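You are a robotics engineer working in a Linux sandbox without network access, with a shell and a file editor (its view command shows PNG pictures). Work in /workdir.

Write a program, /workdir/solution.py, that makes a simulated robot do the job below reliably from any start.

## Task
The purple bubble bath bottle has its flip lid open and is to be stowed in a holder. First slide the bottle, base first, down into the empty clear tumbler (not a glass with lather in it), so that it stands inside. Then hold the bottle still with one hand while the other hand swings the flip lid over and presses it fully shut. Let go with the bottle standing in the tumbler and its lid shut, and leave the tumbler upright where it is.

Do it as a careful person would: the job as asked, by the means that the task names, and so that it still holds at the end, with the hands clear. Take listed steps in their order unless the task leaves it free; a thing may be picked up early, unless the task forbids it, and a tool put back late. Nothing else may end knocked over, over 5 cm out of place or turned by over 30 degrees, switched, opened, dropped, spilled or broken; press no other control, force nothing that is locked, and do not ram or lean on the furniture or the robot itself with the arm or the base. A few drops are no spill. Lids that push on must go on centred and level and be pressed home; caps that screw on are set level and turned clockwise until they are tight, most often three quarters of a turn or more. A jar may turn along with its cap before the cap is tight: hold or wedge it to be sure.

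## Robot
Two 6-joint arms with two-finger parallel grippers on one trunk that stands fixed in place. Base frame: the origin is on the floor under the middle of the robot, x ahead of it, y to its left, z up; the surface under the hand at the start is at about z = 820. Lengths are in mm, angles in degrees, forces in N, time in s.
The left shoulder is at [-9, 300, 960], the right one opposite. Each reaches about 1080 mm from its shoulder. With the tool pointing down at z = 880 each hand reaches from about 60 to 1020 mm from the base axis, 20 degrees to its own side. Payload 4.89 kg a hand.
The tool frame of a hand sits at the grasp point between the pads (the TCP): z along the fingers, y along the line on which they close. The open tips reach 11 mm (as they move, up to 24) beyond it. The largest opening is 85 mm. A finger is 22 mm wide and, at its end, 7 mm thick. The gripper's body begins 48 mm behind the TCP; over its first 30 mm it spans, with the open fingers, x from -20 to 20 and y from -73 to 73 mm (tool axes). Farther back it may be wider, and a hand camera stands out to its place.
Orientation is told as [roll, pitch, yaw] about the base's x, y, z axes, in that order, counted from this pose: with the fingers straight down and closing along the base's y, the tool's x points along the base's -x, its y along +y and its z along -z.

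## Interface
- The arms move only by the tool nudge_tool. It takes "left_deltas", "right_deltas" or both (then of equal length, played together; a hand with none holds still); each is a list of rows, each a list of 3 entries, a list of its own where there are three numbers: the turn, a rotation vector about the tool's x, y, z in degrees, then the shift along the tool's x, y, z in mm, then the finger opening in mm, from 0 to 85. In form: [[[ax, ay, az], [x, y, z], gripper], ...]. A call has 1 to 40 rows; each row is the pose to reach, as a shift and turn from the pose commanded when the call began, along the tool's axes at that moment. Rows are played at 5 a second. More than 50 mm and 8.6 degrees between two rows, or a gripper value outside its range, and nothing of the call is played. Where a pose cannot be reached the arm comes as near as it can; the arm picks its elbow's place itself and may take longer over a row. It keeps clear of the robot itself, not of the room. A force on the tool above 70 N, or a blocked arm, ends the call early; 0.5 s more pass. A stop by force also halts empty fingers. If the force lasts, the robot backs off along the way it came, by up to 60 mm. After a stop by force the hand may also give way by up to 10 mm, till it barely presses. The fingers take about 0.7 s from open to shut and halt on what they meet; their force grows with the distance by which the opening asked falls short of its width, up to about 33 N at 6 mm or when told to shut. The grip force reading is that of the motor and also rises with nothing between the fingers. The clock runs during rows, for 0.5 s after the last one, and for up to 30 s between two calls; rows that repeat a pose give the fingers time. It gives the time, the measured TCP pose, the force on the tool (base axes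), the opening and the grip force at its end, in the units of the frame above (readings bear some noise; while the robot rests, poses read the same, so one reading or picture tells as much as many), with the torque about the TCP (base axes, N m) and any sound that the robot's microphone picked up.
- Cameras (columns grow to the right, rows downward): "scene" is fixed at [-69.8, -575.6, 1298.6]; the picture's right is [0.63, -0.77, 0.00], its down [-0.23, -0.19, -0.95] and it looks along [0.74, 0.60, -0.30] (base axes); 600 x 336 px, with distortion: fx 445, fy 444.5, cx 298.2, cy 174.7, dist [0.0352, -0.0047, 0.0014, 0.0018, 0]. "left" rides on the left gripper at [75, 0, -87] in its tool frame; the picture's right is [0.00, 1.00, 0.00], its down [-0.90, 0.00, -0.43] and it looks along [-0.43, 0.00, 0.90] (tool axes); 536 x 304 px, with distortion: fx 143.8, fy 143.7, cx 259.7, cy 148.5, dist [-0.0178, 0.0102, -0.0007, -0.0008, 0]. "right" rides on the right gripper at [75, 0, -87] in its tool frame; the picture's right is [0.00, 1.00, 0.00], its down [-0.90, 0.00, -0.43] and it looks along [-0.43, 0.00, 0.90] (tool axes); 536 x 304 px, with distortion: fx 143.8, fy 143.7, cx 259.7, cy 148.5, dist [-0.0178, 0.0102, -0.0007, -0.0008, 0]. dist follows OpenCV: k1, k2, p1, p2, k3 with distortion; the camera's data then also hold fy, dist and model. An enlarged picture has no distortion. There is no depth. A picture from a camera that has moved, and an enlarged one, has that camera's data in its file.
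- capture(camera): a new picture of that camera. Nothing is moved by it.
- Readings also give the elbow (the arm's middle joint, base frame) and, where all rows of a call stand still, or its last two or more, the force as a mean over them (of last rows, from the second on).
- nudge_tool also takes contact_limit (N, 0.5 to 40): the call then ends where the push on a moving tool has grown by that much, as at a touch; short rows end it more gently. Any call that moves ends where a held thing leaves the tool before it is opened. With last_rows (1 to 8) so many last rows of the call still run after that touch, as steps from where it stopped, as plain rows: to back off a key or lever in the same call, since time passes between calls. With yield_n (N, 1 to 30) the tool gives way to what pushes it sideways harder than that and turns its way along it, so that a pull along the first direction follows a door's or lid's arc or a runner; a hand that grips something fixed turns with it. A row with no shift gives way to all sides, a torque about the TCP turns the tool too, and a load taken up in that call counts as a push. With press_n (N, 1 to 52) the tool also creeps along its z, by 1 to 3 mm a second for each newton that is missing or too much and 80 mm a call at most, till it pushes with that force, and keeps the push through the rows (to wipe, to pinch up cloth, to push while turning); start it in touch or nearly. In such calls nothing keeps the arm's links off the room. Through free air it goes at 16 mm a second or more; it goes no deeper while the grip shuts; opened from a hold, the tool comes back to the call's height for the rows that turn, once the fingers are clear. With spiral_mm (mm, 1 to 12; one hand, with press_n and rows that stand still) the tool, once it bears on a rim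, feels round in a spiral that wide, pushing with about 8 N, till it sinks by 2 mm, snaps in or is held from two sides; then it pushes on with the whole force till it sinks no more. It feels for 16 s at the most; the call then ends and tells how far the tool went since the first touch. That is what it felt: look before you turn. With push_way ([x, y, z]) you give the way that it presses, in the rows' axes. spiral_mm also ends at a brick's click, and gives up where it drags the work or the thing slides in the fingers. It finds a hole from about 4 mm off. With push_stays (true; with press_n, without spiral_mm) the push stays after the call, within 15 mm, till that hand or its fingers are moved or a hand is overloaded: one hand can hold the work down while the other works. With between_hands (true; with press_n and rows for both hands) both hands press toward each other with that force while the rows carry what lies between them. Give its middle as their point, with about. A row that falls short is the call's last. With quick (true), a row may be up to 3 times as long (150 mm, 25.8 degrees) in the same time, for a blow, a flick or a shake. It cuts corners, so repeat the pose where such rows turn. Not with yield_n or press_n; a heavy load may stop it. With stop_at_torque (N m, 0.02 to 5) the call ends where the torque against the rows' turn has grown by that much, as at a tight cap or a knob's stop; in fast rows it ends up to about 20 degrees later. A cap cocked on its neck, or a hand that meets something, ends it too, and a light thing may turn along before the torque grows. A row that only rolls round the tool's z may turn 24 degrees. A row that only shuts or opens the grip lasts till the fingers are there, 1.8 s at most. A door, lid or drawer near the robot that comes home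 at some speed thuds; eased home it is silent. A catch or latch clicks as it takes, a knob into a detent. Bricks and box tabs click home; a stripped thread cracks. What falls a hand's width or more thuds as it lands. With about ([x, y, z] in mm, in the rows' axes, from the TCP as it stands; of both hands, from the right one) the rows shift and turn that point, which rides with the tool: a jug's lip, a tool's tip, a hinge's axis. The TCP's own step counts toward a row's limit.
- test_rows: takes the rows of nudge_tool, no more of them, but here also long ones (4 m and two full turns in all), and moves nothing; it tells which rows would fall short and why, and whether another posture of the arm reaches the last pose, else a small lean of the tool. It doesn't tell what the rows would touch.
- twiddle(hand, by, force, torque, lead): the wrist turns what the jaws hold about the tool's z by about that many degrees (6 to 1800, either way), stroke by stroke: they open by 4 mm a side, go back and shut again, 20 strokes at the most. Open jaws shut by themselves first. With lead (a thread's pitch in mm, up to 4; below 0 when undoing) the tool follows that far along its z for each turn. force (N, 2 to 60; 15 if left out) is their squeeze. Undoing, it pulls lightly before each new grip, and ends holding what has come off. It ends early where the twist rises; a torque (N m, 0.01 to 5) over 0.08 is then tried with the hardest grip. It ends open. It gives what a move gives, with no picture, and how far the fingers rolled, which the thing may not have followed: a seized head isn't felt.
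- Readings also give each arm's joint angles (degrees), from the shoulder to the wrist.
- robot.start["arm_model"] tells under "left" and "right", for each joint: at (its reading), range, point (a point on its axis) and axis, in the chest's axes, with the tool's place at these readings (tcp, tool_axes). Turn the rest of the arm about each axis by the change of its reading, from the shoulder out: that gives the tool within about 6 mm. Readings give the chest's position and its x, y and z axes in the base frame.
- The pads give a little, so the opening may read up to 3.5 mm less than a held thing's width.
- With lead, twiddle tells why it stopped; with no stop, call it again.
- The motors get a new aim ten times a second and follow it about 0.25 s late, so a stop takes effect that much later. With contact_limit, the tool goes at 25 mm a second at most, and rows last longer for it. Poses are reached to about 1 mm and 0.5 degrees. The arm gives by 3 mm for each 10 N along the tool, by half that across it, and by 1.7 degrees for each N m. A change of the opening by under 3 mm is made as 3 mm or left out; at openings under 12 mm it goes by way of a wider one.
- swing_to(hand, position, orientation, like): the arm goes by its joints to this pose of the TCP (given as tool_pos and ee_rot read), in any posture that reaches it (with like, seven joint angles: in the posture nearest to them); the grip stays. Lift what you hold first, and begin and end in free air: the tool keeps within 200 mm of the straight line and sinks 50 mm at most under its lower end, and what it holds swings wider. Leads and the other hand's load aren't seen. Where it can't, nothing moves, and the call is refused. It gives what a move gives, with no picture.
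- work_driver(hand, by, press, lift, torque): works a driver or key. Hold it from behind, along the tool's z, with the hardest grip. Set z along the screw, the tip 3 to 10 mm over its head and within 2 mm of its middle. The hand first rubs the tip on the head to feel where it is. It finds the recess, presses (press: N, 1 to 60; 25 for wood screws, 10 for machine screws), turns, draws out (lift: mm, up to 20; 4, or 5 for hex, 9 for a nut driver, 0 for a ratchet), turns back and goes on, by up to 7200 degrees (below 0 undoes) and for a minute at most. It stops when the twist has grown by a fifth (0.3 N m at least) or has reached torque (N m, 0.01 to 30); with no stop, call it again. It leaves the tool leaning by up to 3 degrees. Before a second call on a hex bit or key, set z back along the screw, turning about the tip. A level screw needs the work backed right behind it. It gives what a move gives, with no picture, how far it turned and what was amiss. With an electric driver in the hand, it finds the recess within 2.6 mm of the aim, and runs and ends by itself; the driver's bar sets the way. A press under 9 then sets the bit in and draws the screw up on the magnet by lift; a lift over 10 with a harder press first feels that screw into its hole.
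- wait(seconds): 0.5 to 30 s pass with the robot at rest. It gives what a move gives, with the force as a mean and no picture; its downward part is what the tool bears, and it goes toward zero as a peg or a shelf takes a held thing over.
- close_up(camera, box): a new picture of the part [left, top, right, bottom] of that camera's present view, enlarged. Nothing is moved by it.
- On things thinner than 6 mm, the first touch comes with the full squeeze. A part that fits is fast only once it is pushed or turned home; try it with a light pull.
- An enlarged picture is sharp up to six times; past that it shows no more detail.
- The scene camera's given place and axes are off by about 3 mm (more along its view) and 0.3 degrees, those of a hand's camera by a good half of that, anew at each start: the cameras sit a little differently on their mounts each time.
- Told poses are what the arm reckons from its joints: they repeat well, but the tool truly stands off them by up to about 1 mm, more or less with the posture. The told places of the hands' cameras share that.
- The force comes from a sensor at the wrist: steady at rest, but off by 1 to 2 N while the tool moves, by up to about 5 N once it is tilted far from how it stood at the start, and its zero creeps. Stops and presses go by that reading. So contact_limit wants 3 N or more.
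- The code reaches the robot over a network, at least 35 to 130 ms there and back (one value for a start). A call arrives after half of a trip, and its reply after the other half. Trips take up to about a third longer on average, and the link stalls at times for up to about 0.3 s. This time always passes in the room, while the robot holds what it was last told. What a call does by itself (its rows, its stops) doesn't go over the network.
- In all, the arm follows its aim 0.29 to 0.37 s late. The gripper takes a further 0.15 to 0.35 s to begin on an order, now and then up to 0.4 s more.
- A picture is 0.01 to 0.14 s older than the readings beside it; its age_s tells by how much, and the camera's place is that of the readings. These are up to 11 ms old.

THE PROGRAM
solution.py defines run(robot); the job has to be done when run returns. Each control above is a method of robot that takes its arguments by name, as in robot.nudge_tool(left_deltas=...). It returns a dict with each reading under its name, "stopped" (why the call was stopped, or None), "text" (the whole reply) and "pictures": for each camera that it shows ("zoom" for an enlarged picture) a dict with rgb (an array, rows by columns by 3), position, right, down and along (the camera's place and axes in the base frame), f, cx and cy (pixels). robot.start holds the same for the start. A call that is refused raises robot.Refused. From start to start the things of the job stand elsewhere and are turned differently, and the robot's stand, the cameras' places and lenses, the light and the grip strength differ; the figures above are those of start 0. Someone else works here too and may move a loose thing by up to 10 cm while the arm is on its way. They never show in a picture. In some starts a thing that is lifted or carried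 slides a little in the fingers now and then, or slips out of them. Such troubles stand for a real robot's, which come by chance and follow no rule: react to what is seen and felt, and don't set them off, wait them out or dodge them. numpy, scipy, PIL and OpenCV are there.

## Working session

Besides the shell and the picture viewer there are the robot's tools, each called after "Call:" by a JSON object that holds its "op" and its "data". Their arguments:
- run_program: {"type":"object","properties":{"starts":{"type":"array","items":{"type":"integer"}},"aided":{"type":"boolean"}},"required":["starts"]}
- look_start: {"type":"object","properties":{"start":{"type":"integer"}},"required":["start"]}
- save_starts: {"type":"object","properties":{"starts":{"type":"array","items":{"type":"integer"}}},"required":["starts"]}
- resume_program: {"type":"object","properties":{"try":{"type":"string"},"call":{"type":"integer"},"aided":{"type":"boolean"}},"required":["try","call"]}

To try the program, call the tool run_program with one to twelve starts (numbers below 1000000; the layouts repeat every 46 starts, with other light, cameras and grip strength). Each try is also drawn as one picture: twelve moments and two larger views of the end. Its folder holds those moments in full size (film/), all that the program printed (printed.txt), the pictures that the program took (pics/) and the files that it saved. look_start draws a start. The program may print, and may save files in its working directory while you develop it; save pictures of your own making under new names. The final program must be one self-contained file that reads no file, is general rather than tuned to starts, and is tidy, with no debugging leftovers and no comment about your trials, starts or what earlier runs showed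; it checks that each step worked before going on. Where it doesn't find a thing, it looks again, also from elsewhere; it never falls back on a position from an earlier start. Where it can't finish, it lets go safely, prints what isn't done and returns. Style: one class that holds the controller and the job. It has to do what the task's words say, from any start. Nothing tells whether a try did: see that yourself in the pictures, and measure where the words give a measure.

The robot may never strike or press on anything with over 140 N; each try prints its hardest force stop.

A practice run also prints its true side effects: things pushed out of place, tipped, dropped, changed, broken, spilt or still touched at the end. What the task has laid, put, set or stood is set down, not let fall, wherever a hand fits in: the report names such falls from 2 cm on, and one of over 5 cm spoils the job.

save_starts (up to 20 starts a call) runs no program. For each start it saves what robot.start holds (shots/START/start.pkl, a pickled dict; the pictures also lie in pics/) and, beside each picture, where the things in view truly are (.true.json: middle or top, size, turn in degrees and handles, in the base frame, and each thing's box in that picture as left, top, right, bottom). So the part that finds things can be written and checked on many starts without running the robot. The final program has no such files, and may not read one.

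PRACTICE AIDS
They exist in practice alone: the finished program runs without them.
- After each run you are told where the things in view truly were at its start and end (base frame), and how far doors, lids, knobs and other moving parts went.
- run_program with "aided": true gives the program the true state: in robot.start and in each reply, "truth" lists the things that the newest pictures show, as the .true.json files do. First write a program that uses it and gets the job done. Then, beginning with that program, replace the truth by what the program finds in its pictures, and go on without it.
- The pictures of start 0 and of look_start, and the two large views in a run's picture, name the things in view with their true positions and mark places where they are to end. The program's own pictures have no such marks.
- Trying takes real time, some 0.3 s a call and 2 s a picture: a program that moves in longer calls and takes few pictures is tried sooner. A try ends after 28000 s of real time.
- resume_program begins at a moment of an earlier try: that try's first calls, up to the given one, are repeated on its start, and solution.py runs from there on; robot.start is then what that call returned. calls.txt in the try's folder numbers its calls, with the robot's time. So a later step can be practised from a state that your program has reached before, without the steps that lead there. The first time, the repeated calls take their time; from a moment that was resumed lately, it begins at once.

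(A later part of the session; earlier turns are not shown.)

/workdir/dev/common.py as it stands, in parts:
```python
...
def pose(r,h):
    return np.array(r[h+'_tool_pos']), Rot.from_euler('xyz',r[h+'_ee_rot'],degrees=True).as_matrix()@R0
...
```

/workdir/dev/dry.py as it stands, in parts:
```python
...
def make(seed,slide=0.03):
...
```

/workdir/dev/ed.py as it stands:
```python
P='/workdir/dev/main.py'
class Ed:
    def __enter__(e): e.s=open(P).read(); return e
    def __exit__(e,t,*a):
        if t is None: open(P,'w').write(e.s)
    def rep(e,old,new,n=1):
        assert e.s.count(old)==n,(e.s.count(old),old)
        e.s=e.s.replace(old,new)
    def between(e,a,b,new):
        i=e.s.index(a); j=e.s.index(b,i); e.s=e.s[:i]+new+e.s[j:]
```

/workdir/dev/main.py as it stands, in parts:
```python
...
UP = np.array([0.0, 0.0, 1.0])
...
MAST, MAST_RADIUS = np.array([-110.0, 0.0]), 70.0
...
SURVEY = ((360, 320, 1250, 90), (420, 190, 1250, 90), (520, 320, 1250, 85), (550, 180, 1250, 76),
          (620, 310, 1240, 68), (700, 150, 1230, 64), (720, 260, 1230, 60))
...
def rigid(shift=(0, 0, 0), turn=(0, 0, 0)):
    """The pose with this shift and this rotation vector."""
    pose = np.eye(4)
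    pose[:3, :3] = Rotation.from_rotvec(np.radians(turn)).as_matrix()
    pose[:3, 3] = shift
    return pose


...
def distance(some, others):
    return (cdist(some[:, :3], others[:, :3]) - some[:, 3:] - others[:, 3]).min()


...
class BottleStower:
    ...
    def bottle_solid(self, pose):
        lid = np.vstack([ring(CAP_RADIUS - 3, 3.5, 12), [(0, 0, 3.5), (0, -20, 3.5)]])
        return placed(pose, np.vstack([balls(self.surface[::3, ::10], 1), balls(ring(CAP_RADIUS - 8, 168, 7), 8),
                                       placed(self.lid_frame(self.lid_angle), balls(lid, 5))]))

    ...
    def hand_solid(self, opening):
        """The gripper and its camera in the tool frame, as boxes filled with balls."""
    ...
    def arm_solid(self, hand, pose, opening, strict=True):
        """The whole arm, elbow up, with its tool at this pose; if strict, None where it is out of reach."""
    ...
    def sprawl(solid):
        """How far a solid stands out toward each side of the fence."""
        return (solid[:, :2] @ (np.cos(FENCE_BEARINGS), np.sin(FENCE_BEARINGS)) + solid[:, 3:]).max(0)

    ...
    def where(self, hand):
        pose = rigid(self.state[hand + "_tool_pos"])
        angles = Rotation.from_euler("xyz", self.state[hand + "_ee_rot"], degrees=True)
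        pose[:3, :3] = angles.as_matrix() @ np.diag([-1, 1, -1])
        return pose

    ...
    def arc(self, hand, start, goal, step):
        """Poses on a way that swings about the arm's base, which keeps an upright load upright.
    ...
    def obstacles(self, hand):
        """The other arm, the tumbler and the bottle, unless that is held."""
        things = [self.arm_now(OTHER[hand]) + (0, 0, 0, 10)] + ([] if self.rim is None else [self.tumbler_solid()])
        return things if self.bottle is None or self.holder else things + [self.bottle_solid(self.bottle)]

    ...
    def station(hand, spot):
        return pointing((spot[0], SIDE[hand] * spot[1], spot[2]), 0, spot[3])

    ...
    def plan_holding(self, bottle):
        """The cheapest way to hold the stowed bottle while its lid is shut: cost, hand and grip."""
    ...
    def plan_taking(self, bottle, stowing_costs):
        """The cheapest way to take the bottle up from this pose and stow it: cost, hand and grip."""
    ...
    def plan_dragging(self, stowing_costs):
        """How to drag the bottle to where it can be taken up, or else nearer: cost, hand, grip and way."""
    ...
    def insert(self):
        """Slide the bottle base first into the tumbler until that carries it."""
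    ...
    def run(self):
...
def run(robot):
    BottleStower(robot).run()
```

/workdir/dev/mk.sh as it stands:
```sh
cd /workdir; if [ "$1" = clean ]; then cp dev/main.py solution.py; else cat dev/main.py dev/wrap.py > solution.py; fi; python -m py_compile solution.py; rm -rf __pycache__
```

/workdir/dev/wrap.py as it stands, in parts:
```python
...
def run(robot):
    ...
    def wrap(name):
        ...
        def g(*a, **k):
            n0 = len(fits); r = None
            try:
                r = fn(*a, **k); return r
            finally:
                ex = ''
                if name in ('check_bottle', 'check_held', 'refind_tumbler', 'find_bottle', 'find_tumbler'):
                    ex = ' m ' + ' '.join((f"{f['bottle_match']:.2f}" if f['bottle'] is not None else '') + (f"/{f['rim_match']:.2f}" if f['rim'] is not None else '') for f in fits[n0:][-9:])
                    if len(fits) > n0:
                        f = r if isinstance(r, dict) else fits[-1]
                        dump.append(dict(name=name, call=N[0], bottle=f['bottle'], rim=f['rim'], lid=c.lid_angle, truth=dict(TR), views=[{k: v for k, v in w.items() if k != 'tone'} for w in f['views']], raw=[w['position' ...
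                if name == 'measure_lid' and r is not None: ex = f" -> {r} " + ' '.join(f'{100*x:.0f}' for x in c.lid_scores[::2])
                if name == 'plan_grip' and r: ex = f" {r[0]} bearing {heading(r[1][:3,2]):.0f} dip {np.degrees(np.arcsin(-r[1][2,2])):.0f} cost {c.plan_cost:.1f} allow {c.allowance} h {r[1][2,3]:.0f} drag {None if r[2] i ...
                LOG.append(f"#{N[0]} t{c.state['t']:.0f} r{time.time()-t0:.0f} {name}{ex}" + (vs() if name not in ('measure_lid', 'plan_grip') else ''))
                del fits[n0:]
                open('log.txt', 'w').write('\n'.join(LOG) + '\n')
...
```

View /workdir/runs/035_start77/film.png

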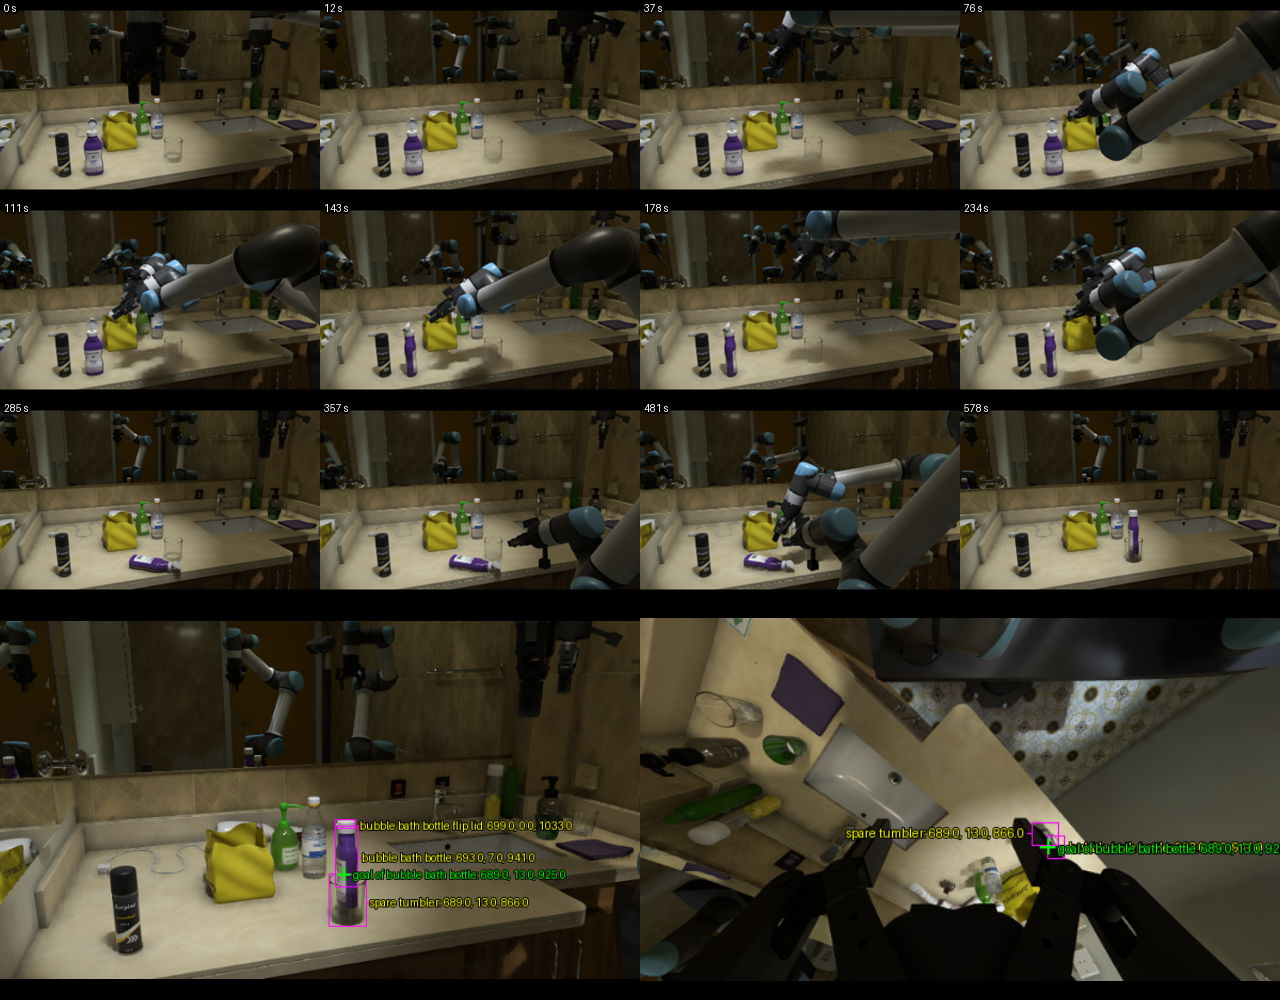

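```bash
cd /workdir; wc -l /tmp/dry_?.txt; grep -h FAIL /tmp/dry_?.txt | cut -c1-220
```

```text
   98 /tmp/dry_a.txt
   72 /tmp/dry_b.txt
  170 total
FAIL 1003 st 10 mv 0 B [935 -33] -133 T [843 -53] rows 1330 (50, 'clutter travel/watch') [] [('there is no room to take hold of the', 6)] 5s
FAIL 1026 st 21 mv 0 B [869 101] -9 T [759 -16] rows 323 (-1, 'clutter slide/rise') [] [('there is no room to stow the bottle ', 6), ('the left arm has no free way.', 12)] 13s
FAIL 1027 st 20 mv 0 B [ 606 -221] 151 T [ 482 -242] rows 1221 (127, 'arms travel/watch') [] [('the left arm has no free way.', 6)] 5s
FAIL 1040 st 10 mv 2 B [949 -58] 82 T [824  12] rows 1512 (55, 'clutter slide/back_out') [] [('there is no room to take hold of the', 6)] 492s
FAIL 1050 st 11 mv 1 B [ 398 -136] -133 T [ 406 -277] rows 180 (98, 'arms park/went_well') [] [('the left arm has no free way.', 30)] 14s
```

```bash
cd /workdir; cat dev/dry.py; cat dev/trace.py; for s in 1027 1050; do echo == $s; timeout 280 python dev/trace.py $s 2 | cut -c1-200 | tail -25; done
```

```text
"""Dry run of the motion logic: fake robot, vision = truth."""
import os; os.environ['OMP_NUM_THREADS']='1'; os.environ['OPENBLAS_NUM_THREADS']='1'
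import sys; sys.path.insert(0,'/workdir/dev')
import pickle,time,glob,io,contextlib,numpy as np
from main import *
import main; main.ATTEMPTS=6
class Sim:
    class Refused(Exception): pass
    def __init__(s,start,d,rng,slide):
        s.start={k:v for k,v in start.items() if k!='pictures'}; s.st=dict(s.start); s.bottle=d['bottle'].copy(); s.rim=d['rim'].copy(); s.clutter=cKDTree(d['clutter'])
        s.held=None; s.lid=110; s.rng=rng; s.slide=slide; s.rows=0; s.bad=[]; s.minroom=(999,''); s.slid=False
    def nudge_tool(s,left_deltas=None,right_deltas=None,**o):
        c=s.c; h='left' if left_deltas else 'right'; rows=left_deltas or right_deltas; T0=c.where(h); prev=np.eye(4); stopped=None; text=''
        if len(rows)>40: raise s.Refused('rows')
        for r in rows:
            M=rigid(r[1],r[0]); ch=inv(prev)@M
            if norm(M[:3,3]-prev[:3,3])>50 or norm(turn_of(ch))>8.6: raise s.Refused(f'step {norm(M[:3,3]-prev[:3,3]):.0f} {norm(turn_of(ch)):.1f}')
            prev=M
        T=T0
        for r in rows:
            s.rows+=1
            if 'press_n' in o:
                if h!=s.held: s.lid=0; text='heard click'
                else: T=rigid(-(s.bottle[2,3]-SEATED+3)*UP)@T0; s.bottle=T@inv(s.grip)
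                break
            N=T0@rigid(r[1],r[0])
            if 'contact_limit' in o:
                if h==s.held:
                    B=N@inv(s.grip); floor=COUNTER+43 if norm(B[:2,3]-s.rim[:2])<15 else COUNTER
                    if B[2,3]<floor: T=rigid((floor-B[2,3])*UP)@N; s.bottle=T@inv(s.grip); stopped='touch'; break
                elif norm(r[1])>10: stopped='touch'; break
            T=N
            if c.arm_solid(h,T,0) is None and c.arm_solid(h,T0,0) is not None: s.bad.append('IK '+sys._getframe(3).f_code.co_name+'/'+sys._getframe(4).f_code.co_name)
            a=c.arm_solid(h,T,min(85,s.st[h+'_finger_gap']),False)
            if h==s.held:
                s.bottle=T@inv(s.grip); a=np.vstack([a,c.bottle_solid(s.bottle)])
                if not s.slid and s.bottle[2,2]>.9 and s.bottle[2,3]>COUNTER+60 and s.rng.random()<s.slide:
                    s.slid=True; s.grip=rigid(min(s.rng.choice([22,43,64]),169-s.grip[2,3])*UP)@s.grip; s.bottle=T@inv(s.grip)
            o2=c.arm_solid(OTHER[h],c.where(OTHER[h]),min(85,s.st[OTHER[h]+'_finger_gap']),False)
            for v,n in (((s.clutter.query(a[:,:3],distance_upper_bound=100)[0]-a[:,3]).min(),'clutter'),(distance(a,o2),'arms')):
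                if v<s.minroom[0]: s.minroom=(round(v),n+' '+sys._getframe(3).f_code.co_name+'/'+sys._getframe(4).f_code.co_name)
        g=rows[-1][2]; loc=inv(s.bottle)@T
        if g==0 and s.held is None and norm(loc[:2,3])<12 and 0<loc[2,3]<150: s.held=h; s.grip=loc
        if g>0 and s.held==h:
            s.held=None
            if s.bottle[2,2]>.9 and s.bottle[2,3]>COUNTER+8 and norm(s.bottle[:2,3]-s.rim[:2])>15: s.bad.append('DROPPED')
        if s.held==h: g=c.width(s.grip)
        s.st=dict(s.st,stopped=stopped,text=text); s.st[h+'_tool_pos']=T[:3,3]; s.st[h+'_ee_rot']=Rotation.from_matrix(T[:3,:3]@np.diag([-1,1,-1])).as_euler('xyz',degrees=True); s.st[h+'_finger_gap']=g
        return s.st
class Dry(BottleStower):
    def picture(s,camera): return None
    def find_tumbler(s,v): s.rim=s.robot.rim.copy()
    def refind_tumbler(s): s.rim=s.robot.rim.copy()
    def find_bottle(s,v):
        s.bottle=s.robot.bottle.copy()
        if s.first_place is None: s.first_place=s.bottle[:2,3]
    def map_clutter(s,v): s.clutter=s.robot.clutter
    def check_bottle(s,either_way=False): s.bottle=s.robot.bottle.copy()
    def measure_lid(s,f): return s.robot.lid
    def check_held(s,with_rim=False):
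        s.bottle=s.robot.bottle.copy(); s.grip=inv(s.bottle)@s.where(s.holder); return dict(rim=s.robot.rim.copy(),rim_match=1)
RUNS={}
for f in sorted(glob.glob('/workdir/runs/*/scene.pkl')): RUNS[int(f.split('start')[1].split('/')[0])%46]=f
def make(seed,slide=0.03):
    rng=np.random.default_rng(seed); st=rng.choice(sorted(RUNS)); d=pickle.load(open(RUNS[st],'rb')); d.pop('views')
    start=pickle.load(open(f'/workdir/shots/{st}/start.pkl','rb')); tree=cKDTree(d['clutter']); c=Dry(Sim(start,d,rng,0)); c.rim=d['rim']
    b0,r0=d['bottle'],d['rim']; which=rng.integers(3)
    for k in range(200):
        mv=unit(rng.normal(size=2))*rng.uniform(0,100)
        B=rigid((*(b0[:2,3]+mv*(which==1)),COUNTER),rng.uniform(0,360)*UP); c.rim=r0+np.r_[mv*(which==2),0,0]
        if norm(B[:2,3]-c.rim[:2])>95 and tree.query(c.bottle_solid(B)[:,:3])[0].min()>25 and tree.query(c.tumbler_solid()[:,:3])[0].min()>20 and 330<min(B[0,3],c.rim[0]) and B[0,3]<1000 and c.rim[0]<900: break
    first=None
    if seed>=1000:
        first=B[:2,3].copy()
        while True:
            p=first+rng.uniform(0,1)*(c.rim[:2]-first); a=rng.uniform(0,360); u=np.array([np.cos(np.radians(a)),np.sin(np.radians(a))]); mid=p+rng.uniform(60,140)*u
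            B=rigid((*mid,COUNTER+21),(a+90+rng.normal(0,15))*UP)@rigid(turn=(90,0,0))@rigid(-90*UP)@rigid(turn=rng.choice([0,180])*UP); s=c.bottle_solid(B)
            if tree.query(s[:,:3])[0].min()>10 and distance(s,c.tumbler_solid())>3 and mid[0]>330: break
    d['bottle']=B; d['rim']=c.rim
    sim=Sim(start,d,rng,slide); c=Dry(sim); sim.c=c; c.first_place=first
    return st,which,sim,c
if __name__=='__main__':
    for seed in (range(int(sys.argv[1]),int(sys.argv[2])) if sys.argv[1]!='l' else map(int,sys.argv[2:])):
        st,which,sim,c=make(seed); B=sim.bottle; t=time.time(); out=io.StringIO()
        with contextlib.redirect_stdout(out): c.run()
        lines=out.getvalue().strip().split('\n'); ok=lines[-1].startswith('Done')
        sb=[l[9:45] for l in lines if l.startswith('Setback')]
        print('OK  ' if ok else 'FAIL',seed,'st',st,'mv',which,'B',placed(B,90*UP)[:2].round().astype(int),round(heading(B[:3,0])),'T',sim.rim[:2].round().astype(int),'rows',sim.rows,sim.minroom,sorted(set(sim.bad)),[(s,sb.count(s)) for s in dict.fromkeys(sb)],f'{time.time()-t:.0f}s',flush=True)
import sys; sys.path.insert(0,'/workdir/dev')
from dry import *
import main; main.ATTEMPTS=int(sys.argv[2]) if len(sys.argv)>2 else 2
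st,which,sim,c=make(int(sys.argv[1]))
def parts(h,p,op):
    a=c.arm_solid(h,p,op,False); n=len(c.hand_solid(op)); return dict(hand=a[:n],upper=a[n:n+8],fore=a[n+8:n+16],elbow=a[n+16:n+18],wrist=a[n+18:])
def desc(h,p):
    op=min(85,c.gap(h)); A=parts(h,p,op); B=parts(OTHER[h],c.where(OTHER[h]),min(85,c.gap(OTHER[h])))
    d={(i,j):distance(A[i],B[j]) for i in A for j in B}; k=min(d,key=d.get); a=np.vstack(list(A.values()))
    return f"{p[:3,3].round().astype(int)} b{heading(p[:3,2]):.0f} d{np.degrees(np.arcsin(np.clip(-p[2,2],-1,1))):.0f} {'' if c.arm_solid(h,p,op) is not None else 'IK!'} arms {d[k]:.0f}{k[0]}-{k[1]} own {distance(A['hand'],np.vstack([A['upper'],A['fore']])):.0f} clut {(c.clutter.query(a[:,:3])[0]-a[:,3]).min():.0f} lee {(c.fence-c.sprawl(a)+10).round()}"
pl,rt,pg=c.play,c.route,c.plan_grip
def play(h,poses,**o):
    if c.clutter is not None and 'survey' not in [sys._getframe(k).f_code.co_name for k in (2,3)]: print(' ',h,sys._getframe(2).f_code.co_name,len(poses),desc(h,poses[-1]))
    return pl(h,poses,**o)
def route(h,g,*a):
    r=rt(h,g,*a)
    if r is None and sys._getframe(1).f_code.co_name!="watch": print('NO ROUTE',h,sys._getframe(2).f_code.co_name,'from',desc(h,c.where(h)),'to',desc(h,g))
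    return r
def plan():
    r=pg(); print('PLAN',r[0],round(heading(r[1][:3,2])),round(np.degrees(np.arcsin(-r[1][2,2]))),'allow',c.allowance,'drag' if r[2] else ''); return r
c.play,c.route,c.plan_grip=play,route,plan
c.run()
== 1027
  left watch 26 [ 510 -144  979] b-51 d29  arms 288elbow-elbow own 91 clut 271 lee [407. 393. 298. 423.  93.]
  right watch 9 [ 498 -278 1079] b18 d56  arms 127hand-hand own 91 clut 347 lee [ 82. 291. 310. 703. 737.]
PLAN left 90 10 allow 0 
  right close_on 3 [ 498 -278 1130] b18 d56  arms 155hand-hand own 91 clut 356 lee [ 82. 291. 310. 703. 735.]
  right park 8 [ 330 -340 1310] b-156 d90  arms 288elbow-elbow own 84 clut 408 lee [ 75. 354. 445. 835. 719.]
NO ROUTE left close_on from [ 510 -144  979] b-51 d29  arms 288elbow-elbow own 91 clut 271 lee [407. 393. 298. 423.  93.] to [ 590 -252  958] b61 d80  arms 163wrist-hand own 79 clut 216 lee [235. 221.
Setback: the left arm has no free way.
  left went_well 7 [ 510 -144 1130] b-51 d29  arms 242hand-hand own 91 clut 320 lee [407. 393. 298. 423.  93.]
  left park 24 [ 330  340 1310] b-4 d90  arms 288elbow-elbow own 84 clut 556 lee [719. 835. 445. 354.  75.]
  left watch 26 [ 510 -144  979] b-51 d29  arms 288elbow-elbow own 91 clut 271 lee [407. 393. 298. 423.  93.]
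  right watch 9 [ 498 -278 1079] b18 d56  arms 127hand-hand own 91 clut 347 lee [ 82. 291. 310. 703. 737.]
PLAN left 90 10 allow 0 
  right close_on 3 [ 498 -278 1130] b18 d56  arms 155hand-hand own 91 clut 356 lee [ 82. 291. 310. 703. 735.]
  right park 8 [ 330 -340 1310] b-168 d90  arms 288elbow-elbow own 84 clut 408 lee [ 75. 354. 445. 835. 719.]
NO ROUTE left close_on from [ 510 -144  979] b-51 d29  arms 288elbow-elbow own 91 clut 271 lee [407. 393. 298. 423.  93.] to [ 590 -252  958] b61 d80  arms 163wrist-hand own 79 clut 216 lee [235. 221.
Setback: the left arm has no free way.
  left went_well 7 [ 510 -144 1130] b-51 d29  arms 242hand-hand own 91 clut 320 lee [407. 393. 298. 423.  93.]
  left park 24 [ 330  340 1310] b-6 d90  arms 288elbow-elbow own 84 clut 556 lee [719. 835. 445. 354.  75.]
Not done: the bottle is not known to stand in the tumbler.
Not done: the lid is not known to be pressed shut.
== 1050
  left close_on 4 [ 243  -41 1130] b-29 d42  arms 99hand-hand own 70 clut 595 lee [503. 656. 564. 461.  25.]
NO ROUTE left park from [ 243  -41 1130] b-29 d42  arms 99hand-hand own 70 clut 595 lee [503. 656. 564. 461.  25.] to [ 330  340 1310] b0 d90  arms 390elbow-elbow own 84 clut 587 lee [719. 835. 445. 3
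Setback: the left arm has no free way.
NO ROUTE left park from [ 243  -41 1130] b-29 d42  arms 99hand-hand own 70 clut 595 lee [503. 656. 564. 461.  25.] to [ 330  340 1310] b0 d90  arms 390elbow-elbow own 84 clut 587 lee [719. 835. 445. 3
Setback: the left arm has no free way.
  right went_well 3 [ 305 -184 1130] b44 d56  arms 103hand-hand own 95 clut 414 lee [ 88. 447. 503. 774. 735.]
  right park 9 [ 330 -340 1310] b-28 d90  arms 195elbow-wrist own 84 clut 414 lee [ 75. 354. 445. 835. 719.]
NO ROUTE left park from [ 243  -41 1130] b-29 d42  arms 195wrist-elbow own 70 clut 595 lee [503. 656. 564. 461.  25.] to [ 330  340 1310] b0 d90  arms 288elbow-elbow own 84 clut 587 lee [719. 835. 445
Setback: the left arm has no free way.
NO ROUTE left park from [ 243  -41 1130] b-29 d42  arms 195wrist-elbow own 70 clut 595 lee [503. 656. 564. 461.  25.] to [ 330  340 1310] b0 d90  arms 288elbow-elbow own 84 clut 587 lee [719. 835. 445
Setback: the left arm has no free way.
NO ROUTE left park from [ 243  -41 1130] b-29 d42  arms 195wrist-elbow own 70 clut 595 lee [503. 656. 564. 461.  25.] to [ 330  340 1310] b0 d90  arms 288elbow-elbow own 84 clut 587 lee [719. 835. 445
Setback: the left arm has no free way.
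NO ROUTE left survey from [ 243  -41 1130] b-29 d42  arms 195wrist-elbow own 70 clut 595 lee [503. 656. 564. 461.  25.] to [ 360  320 1225] b0 d85  arms 300elbow-elbow own 84 clut 513 lee [729. 806. 4
Setback: the left arm has no free way.
NO ROUTE left park from [ 243  -41 1130] b-29 d42  arms 195wrist-elbow own 70 clut 595 lee [503. 656. 564. 461.  25.] to [ 330  340 1310] b0 d90  arms 288elbow-elbow own 84 clut 587 lee [719. 835. 445
Setback: the left arm has no free way.
NO ROUTE left park from [ 243  -41 1130] b-29 d42  arms 195wrist-elbow own 70 clut 595 lee [503. 656. 564. 461.  25.] to [ 330  340 1310] b0 d90  arms 288elbow-elbow own 84 clut 587 lee [719. 835. 445
Setback: the left arm has no free way.
NO ROUTE left park from [ 243  -41 1130] b-29 d42  arms 195wrist-elbow own 70 clut 595 lee [503. 656. 564. 461.  25.] to [ 330  340 1310] b0 d90  arms 288elbow-elbow own 84 clut 587 lee [719. 835. 445
Setback: the left arm has no free way.
NO ROUTE left park from [ 243  -41 1130] b-29 d42  arms 195wrist-elbow own 70 clut 595 lee [503. 656. 564. 461.  25.] to [ 330  340 1310] b0 d90  arms 288elbow-elbow own 84 clut 587 lee [719. 835. 445
Setback: the left arm has no free way.
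Not done: the bottle is not known to stand in the tumbler.
Not done: the lid is not known to be pressed shut.
```

```bash
cd /workdir; cat > /tmp/dbg.py <<'E'
import sys; sys.path.insert(0,'/workdir/dev')
from dry import *
import main; main.ATTEMPTS=1
st,which,sim,c=make(int(sys.argv[1]))
rt=c.route
class Stop(Exception): pass
def route(h,g,*a):
    r=rt(h,g,*a)
    if r is None and sys._getframe(1).f_code.co_name=='travel':
        start=c.where(h); print(h,start[:3,3].round(),g[:3,3].round(),c.fence.round())
        stops = [[start, *(rigid(max(0, level - pose[2, 3]) * UP) @ pose for pose in (start, g)), g] for level in (1080,1200,)]
        stops += [way[:2] + [c.station(h, SURVEY[0])] + way[2:] for way in stops]
        for way in stops:
            legs = [(a, b) for a, b in zip(way, way[1:]) if not np.allclose(a, b)]
            poses = [pose for a, b in legs for pose in c.arc(h, a, b, 60)]
            out=[]
            for p in poses:
                arm=c.arm_solid(h,p,0); 
                if arm is None: out.append('IK'); continue
                n=len(c.hand_solid(0))
                d=dict(own=4*(distance(arm[:n],arm[n:n+16])-28),fen=(c.fence-c.sprawl(arm)).min()+10,mast=(norm(arm[:, :2] - MAST, axis=1) - arm[:, 3]).min() - MAST_RADIUS,obs=distance(arm,np.vstack(c.obstacles(h))),clu=(c.clutter.query(arm[:,:3])[0]-arm[:,3]).min())
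                k=min(d,key=d.get); out.append(f'{k}{d[k]:.0f}')
            print(' '.join(out))
        raise Stop
    return r
c.route=route
try: c.run()
except Stop: pass
E
for s in 1050 1027 1026; do python /tmp/dbg.py $s; done
```

```text
left [ 243.  -41. 1130.] [ 330.  340. 1310.] [565. 870. 820. 870. 565.]
fen12 fen5 fen-1 fen-2 fen-1 fen4 fen21 fen47 fen79 fen93 fen75
fen22 fen19 fen16 fen13 fen11 fen8 fen6 fen5 fen-3 fen-5 fen-7 fen-5 fen5 fen24 fen49 fen79 fen93 fen75
fen10 fen5 fen10 fen23 fen44 fen69 fen93 fen83 fen82 fen81 fen80 fen78 fen77 fen76 fen75 fen75
fen22 fen19 fen16 fen13 fen11 fen8 fen6 fen5 fen-1 fen0 fen9 fen24 fen45 fen70 fen93 fen83 fen82 fen81 fen80 fen78 fen77 fen76 fen75 fen75
left [ 510. -144.  979.] [ 590. -252.  958.] [565. 870. 820. 870. 565.]
obs80 obs90 fen93 fen93 fen93 fen93 fen93 fen93 fen93 fen93 fen93 fen93 fen93 fen93 fen93 IK IK IK IK IK IK IK obs72 obs64
obs92 fen93 fen93 fen93 fen93 fen93 fen93 fen93 fen93 fen93 fen93 fen93 fen93 fen93 IK IK IK IK IK IK IK IK IK obs64
obs80 obs90 fen93 fen93 fen93 fen93 fen93 fen93 fen93 fen93 fen93 fen93 fen93 fen93 fen87 fen83 fen82 fen83 fen86 fen92 fen93 fen93 fen93 fen83 fen93 fen93 fen93 fen93 fen93 fen93 fen93 fen93 fen93 fen93 fen93 fen93 fen93 fen93 IK IK IK IK IK IK IK IK obs72 obs64
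obs92 fen93 fen93 fen93 fen93 fen93 fen93 fen93 fen93 fen93 fen93 fen93 fen92 fen87 fen82 fen81 fen81 fen83 fen86 fen92 fen93 fen93 fen93 fen83 fen93 fen93 fen93 fen93 fen93 fen93 fen93 fen93 fen93 fen93 fen93 fen93 IK IK IK IK IK IK IK IK IK IK IK obs64
Setback: there is no room to stow the bottle with this grip.
left [871. 117. 956.] [ 864.  100. 1036.] [ 565.  870. 1006.  870.  565.]
clu47 fen48 fen48 fen48 IK IK IK IK IK clu73 clu64 clu56 clu51 clu45 clu42 clu39 clu40 clu41 clu47 clu53 clu63 clu75 own91 own93 obs90 obs85 obs80 obs75 obs70 obs65 obs61 obs56
fen48 fen48 IK IK IK IK IK IK IK IK IK IK IK fen93 fen93 fen93 fen93 fen93 fen93 fen93 fen93 own92 own91 own93 own93 own93 own93 own93 own93 obs92 obs74 obs56
clu47 fen48 fen48 fen48 IK IK IK IK fen65 fen82 fen93 fen93 fen93 fen93 fen93 fen93 fen93 fen93 fen93 fen93 fen93 fen93 fen89 fen83 fen91 fen93 fen93 fen93 fen93 fen93 fen93 fen93 fen93 fen93 fen93 fen93 fen93 own93 obs90 obs85 obs80 obs75 obs70 obs65 obs61 obs56
fen48 fen48 IK IK IK IK IK IK IK IK IK fen93 fen93 fen93 fen93 fen93 fen93 fen93 fen93 fen93 fen93 fen93 fen89 fen83 fen91 fen93 fen93 fen93 fen93 fen93 fen93 fen93 fen93 fen93 fen93 fen93 fen93 own93 own93 own93 own93 own93 own93 obs92 obs74 obs56
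```

```bash
cd /workdir; cp dev/main.py dev/main_035.py; cat > /tmp/e.py <<'E'
import sys; sys.path.insert(0,'/workdir/dev')
from ed import Ed
with Ed() as e:
    e.rep('''        stops = [[start, *(rigid(max(0, level - pose[2, 3]) * UP) @ pose for pose in (start, goal)), goal]
                 for level in (1080, 1140, 1200, 1270)]
''','''        stops = [[start, *(rigid(max(0, level - pose[2, 3]) * UP) @ pose
                           for pose, level in zip((start, goal), levels)), goal] for levels in TRAVEL_LEVELS]
''')
    e.rep('''PARK = (330, 340, 1310, 90)
''','''PARK = (330, 340, 1310, 90)
# Heights to rise to at the start of a way and to come down from at its end
TRAVEL_LEVELS = ((1080, 1080), (1140, 1140), (1200, 1200), (1270, 1270), (1140, 1020), (1020, 1140),
                 (1080, 0), (0, 1080))
''')
    e.rep("min(first - 3, last - 3, 8)","min(first - 3, last - 3, 4)")
E
python /tmp/e.py; wc -l /tmp/dry_?.txt; grep -h FAIL /tmp/dry_?.txt | cut -c1-220; pkill -f dry.py; (python dev/dry.py l 1050 1027 1026 &  python dev/dry.py l 1003 ; wait) | cut -c1-220
```

```text
  101 /tmp/dry_a.txt
   78 /tmp/dry_b.txt
  179 total
FAIL 1003 st 10 mv 0 B [935 -33] -133 T [843 -53] rows 1330 (50, 'clutter travel/watch') [] [('there is no room to take hold of the', 6)] 5s
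FAIL 1026 st 21 mv 0 B [869 101] -9 T [759 -16] rows 323 (-1, 'clutter slide/rise') [] [('there is no room to stow the bottle ', 6), ('the left arm has no free way.', 12)] 13s
FAIL 1027 st 20 mv 0 B [ 606 -221] 151 T [ 482 -242] rows 1221 (127, 'arms travel/watch') [] [('the left arm has no free way.', 6)] 5s
FAIL 1040 st 10 mv 2 B [949 -58] 82 T [824  12] rows 1512 (55, 'clutter slide/back_out') [] [('there is no room to take hold of the', 6)] 492s
FAIL 1050 st 11 mv 1 B [ 398 -136] -133 T [ 406 -277] rows 180 (98, 'arms park/went_well') [] [('the left arm has no free way.', 30)] 14s
OK   1050 st 11 mv 1 B [ 398 -136] -133 T [ 406 -277] rows 557 (28, 'arms slide/swing_lid') [] [] 16s
OK   1027 st 20 mv 0 B [ 606 -221] 151 T [ 482 -242] rows 810 (40, 'arms travel/park') [] [('there is no room to stow the bottle ', 1)] 30s
OK   1026 st 21 mv 0 B [869 101] -9 T [759 -16] rows 642 (-1, 'clutter slide/rise') [] [] 5s
FAIL 1003 st 10 mv 0 B [908  65] 146 T [842 -53] rows 3999 (11, 'clutter back_out/let_go') [] [('the bottle cannot be brought within ', 6)] 210s
```

```bash
cd /workdir; cat > /tmp/e.py <<'E'
import sys; sys.path.insert(0,'/workdir/dev')
from ed import Ed
with Ed() as e:
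    e.rep("        self.lid_scores = scores\n","")
    e.rep('''                cost, hand, grip = self.plan_holding(self.bottle)
            else:
                cost, hand, grip = self.plan_taking(self.bottle, stowing_costs)
                if hand is None:
                    cost, hand, grip, way = self.plan_dragging(stowing_costs)
            if hand:
                self.plan_cost = cost
''','''                _, hand, grip = self.plan_holding(self.bottle)
            else:
                _, hand, grip = self.plan_taking(self.bottle, stowing_costs)
                if hand is None:
                    _, hand, grip, way = self.plan_dragging(stowing_costs)
            if hand:
''')
    e.rep('''        bottle = cKDTree(np.vstack([self.bottle_solid(self.bottle @ rigid(turn=turn * UP))[:, :3] for turn in (0, 180)]))
''','''        either_way = [self.bottle_solid(self.bottle @ rigid(turn=turn * UP)) for turn in (0, 180)]
        bottle = cKDTree(np.vstack(either_way)[:, :3])
''')
    e.rep("except (RuntimeError, self.robot.Refused) as trouble:","except (RuntimeError, ValueError, self.robot.Refused) as trouble:")
E
python /tmp/e.py
python - <<'E'
s=open('/workdir/dev/wrap.py').read()
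s=s.replace(''' f" -> {r} " + ' '.join(f'{100*x:.0f}' for x in c.lid_scores[::2])''',''' f" -> {r} "''').replace(" cost {c.plan_cost:.1f}","")
open('/workdir/dev/wrap.py','w').write(s)
E
grep -n "lid_scores\|plan_cost" dev/main.py dev/wrap.py; awk 'length>120{print FILENAME": "FNR": "length}' dev/main.py; python -m pyflakes dev/main.py 2>&1 | head; python - <<'E'
import ast,re
src=open('/workdir/dev/main.py').read(); t=ast.parse(src)
names=[n.name for n in ast.walk(t) if isinstance(n,ast.FunctionDef)]+[x.id for n in t.body if isinstance(n,ast.Assign) for tg in n.targets for x in ast.walk(tg) if isinstance(x,ast.Name)]
print([n for n in names if len(re.findall(r'\b'+n+r'\b',src))<2])
print(set(a for a in re.findall(r'self\.(\w+)',src) if len(re.findall(r'\b'+a+r'\b',src))<2))
E
sh dev/mk.sh; wc -l dev/main.py
```

```text
python3.13: No module named pyflakes
['__init__']
set()
1334 dev/main.py
```

```bash
cd /workdir; (nohup python dev/dry.py 300 400 > /tmp/dry_a.txt 2>&1 &)
```

```text
(no output)
```

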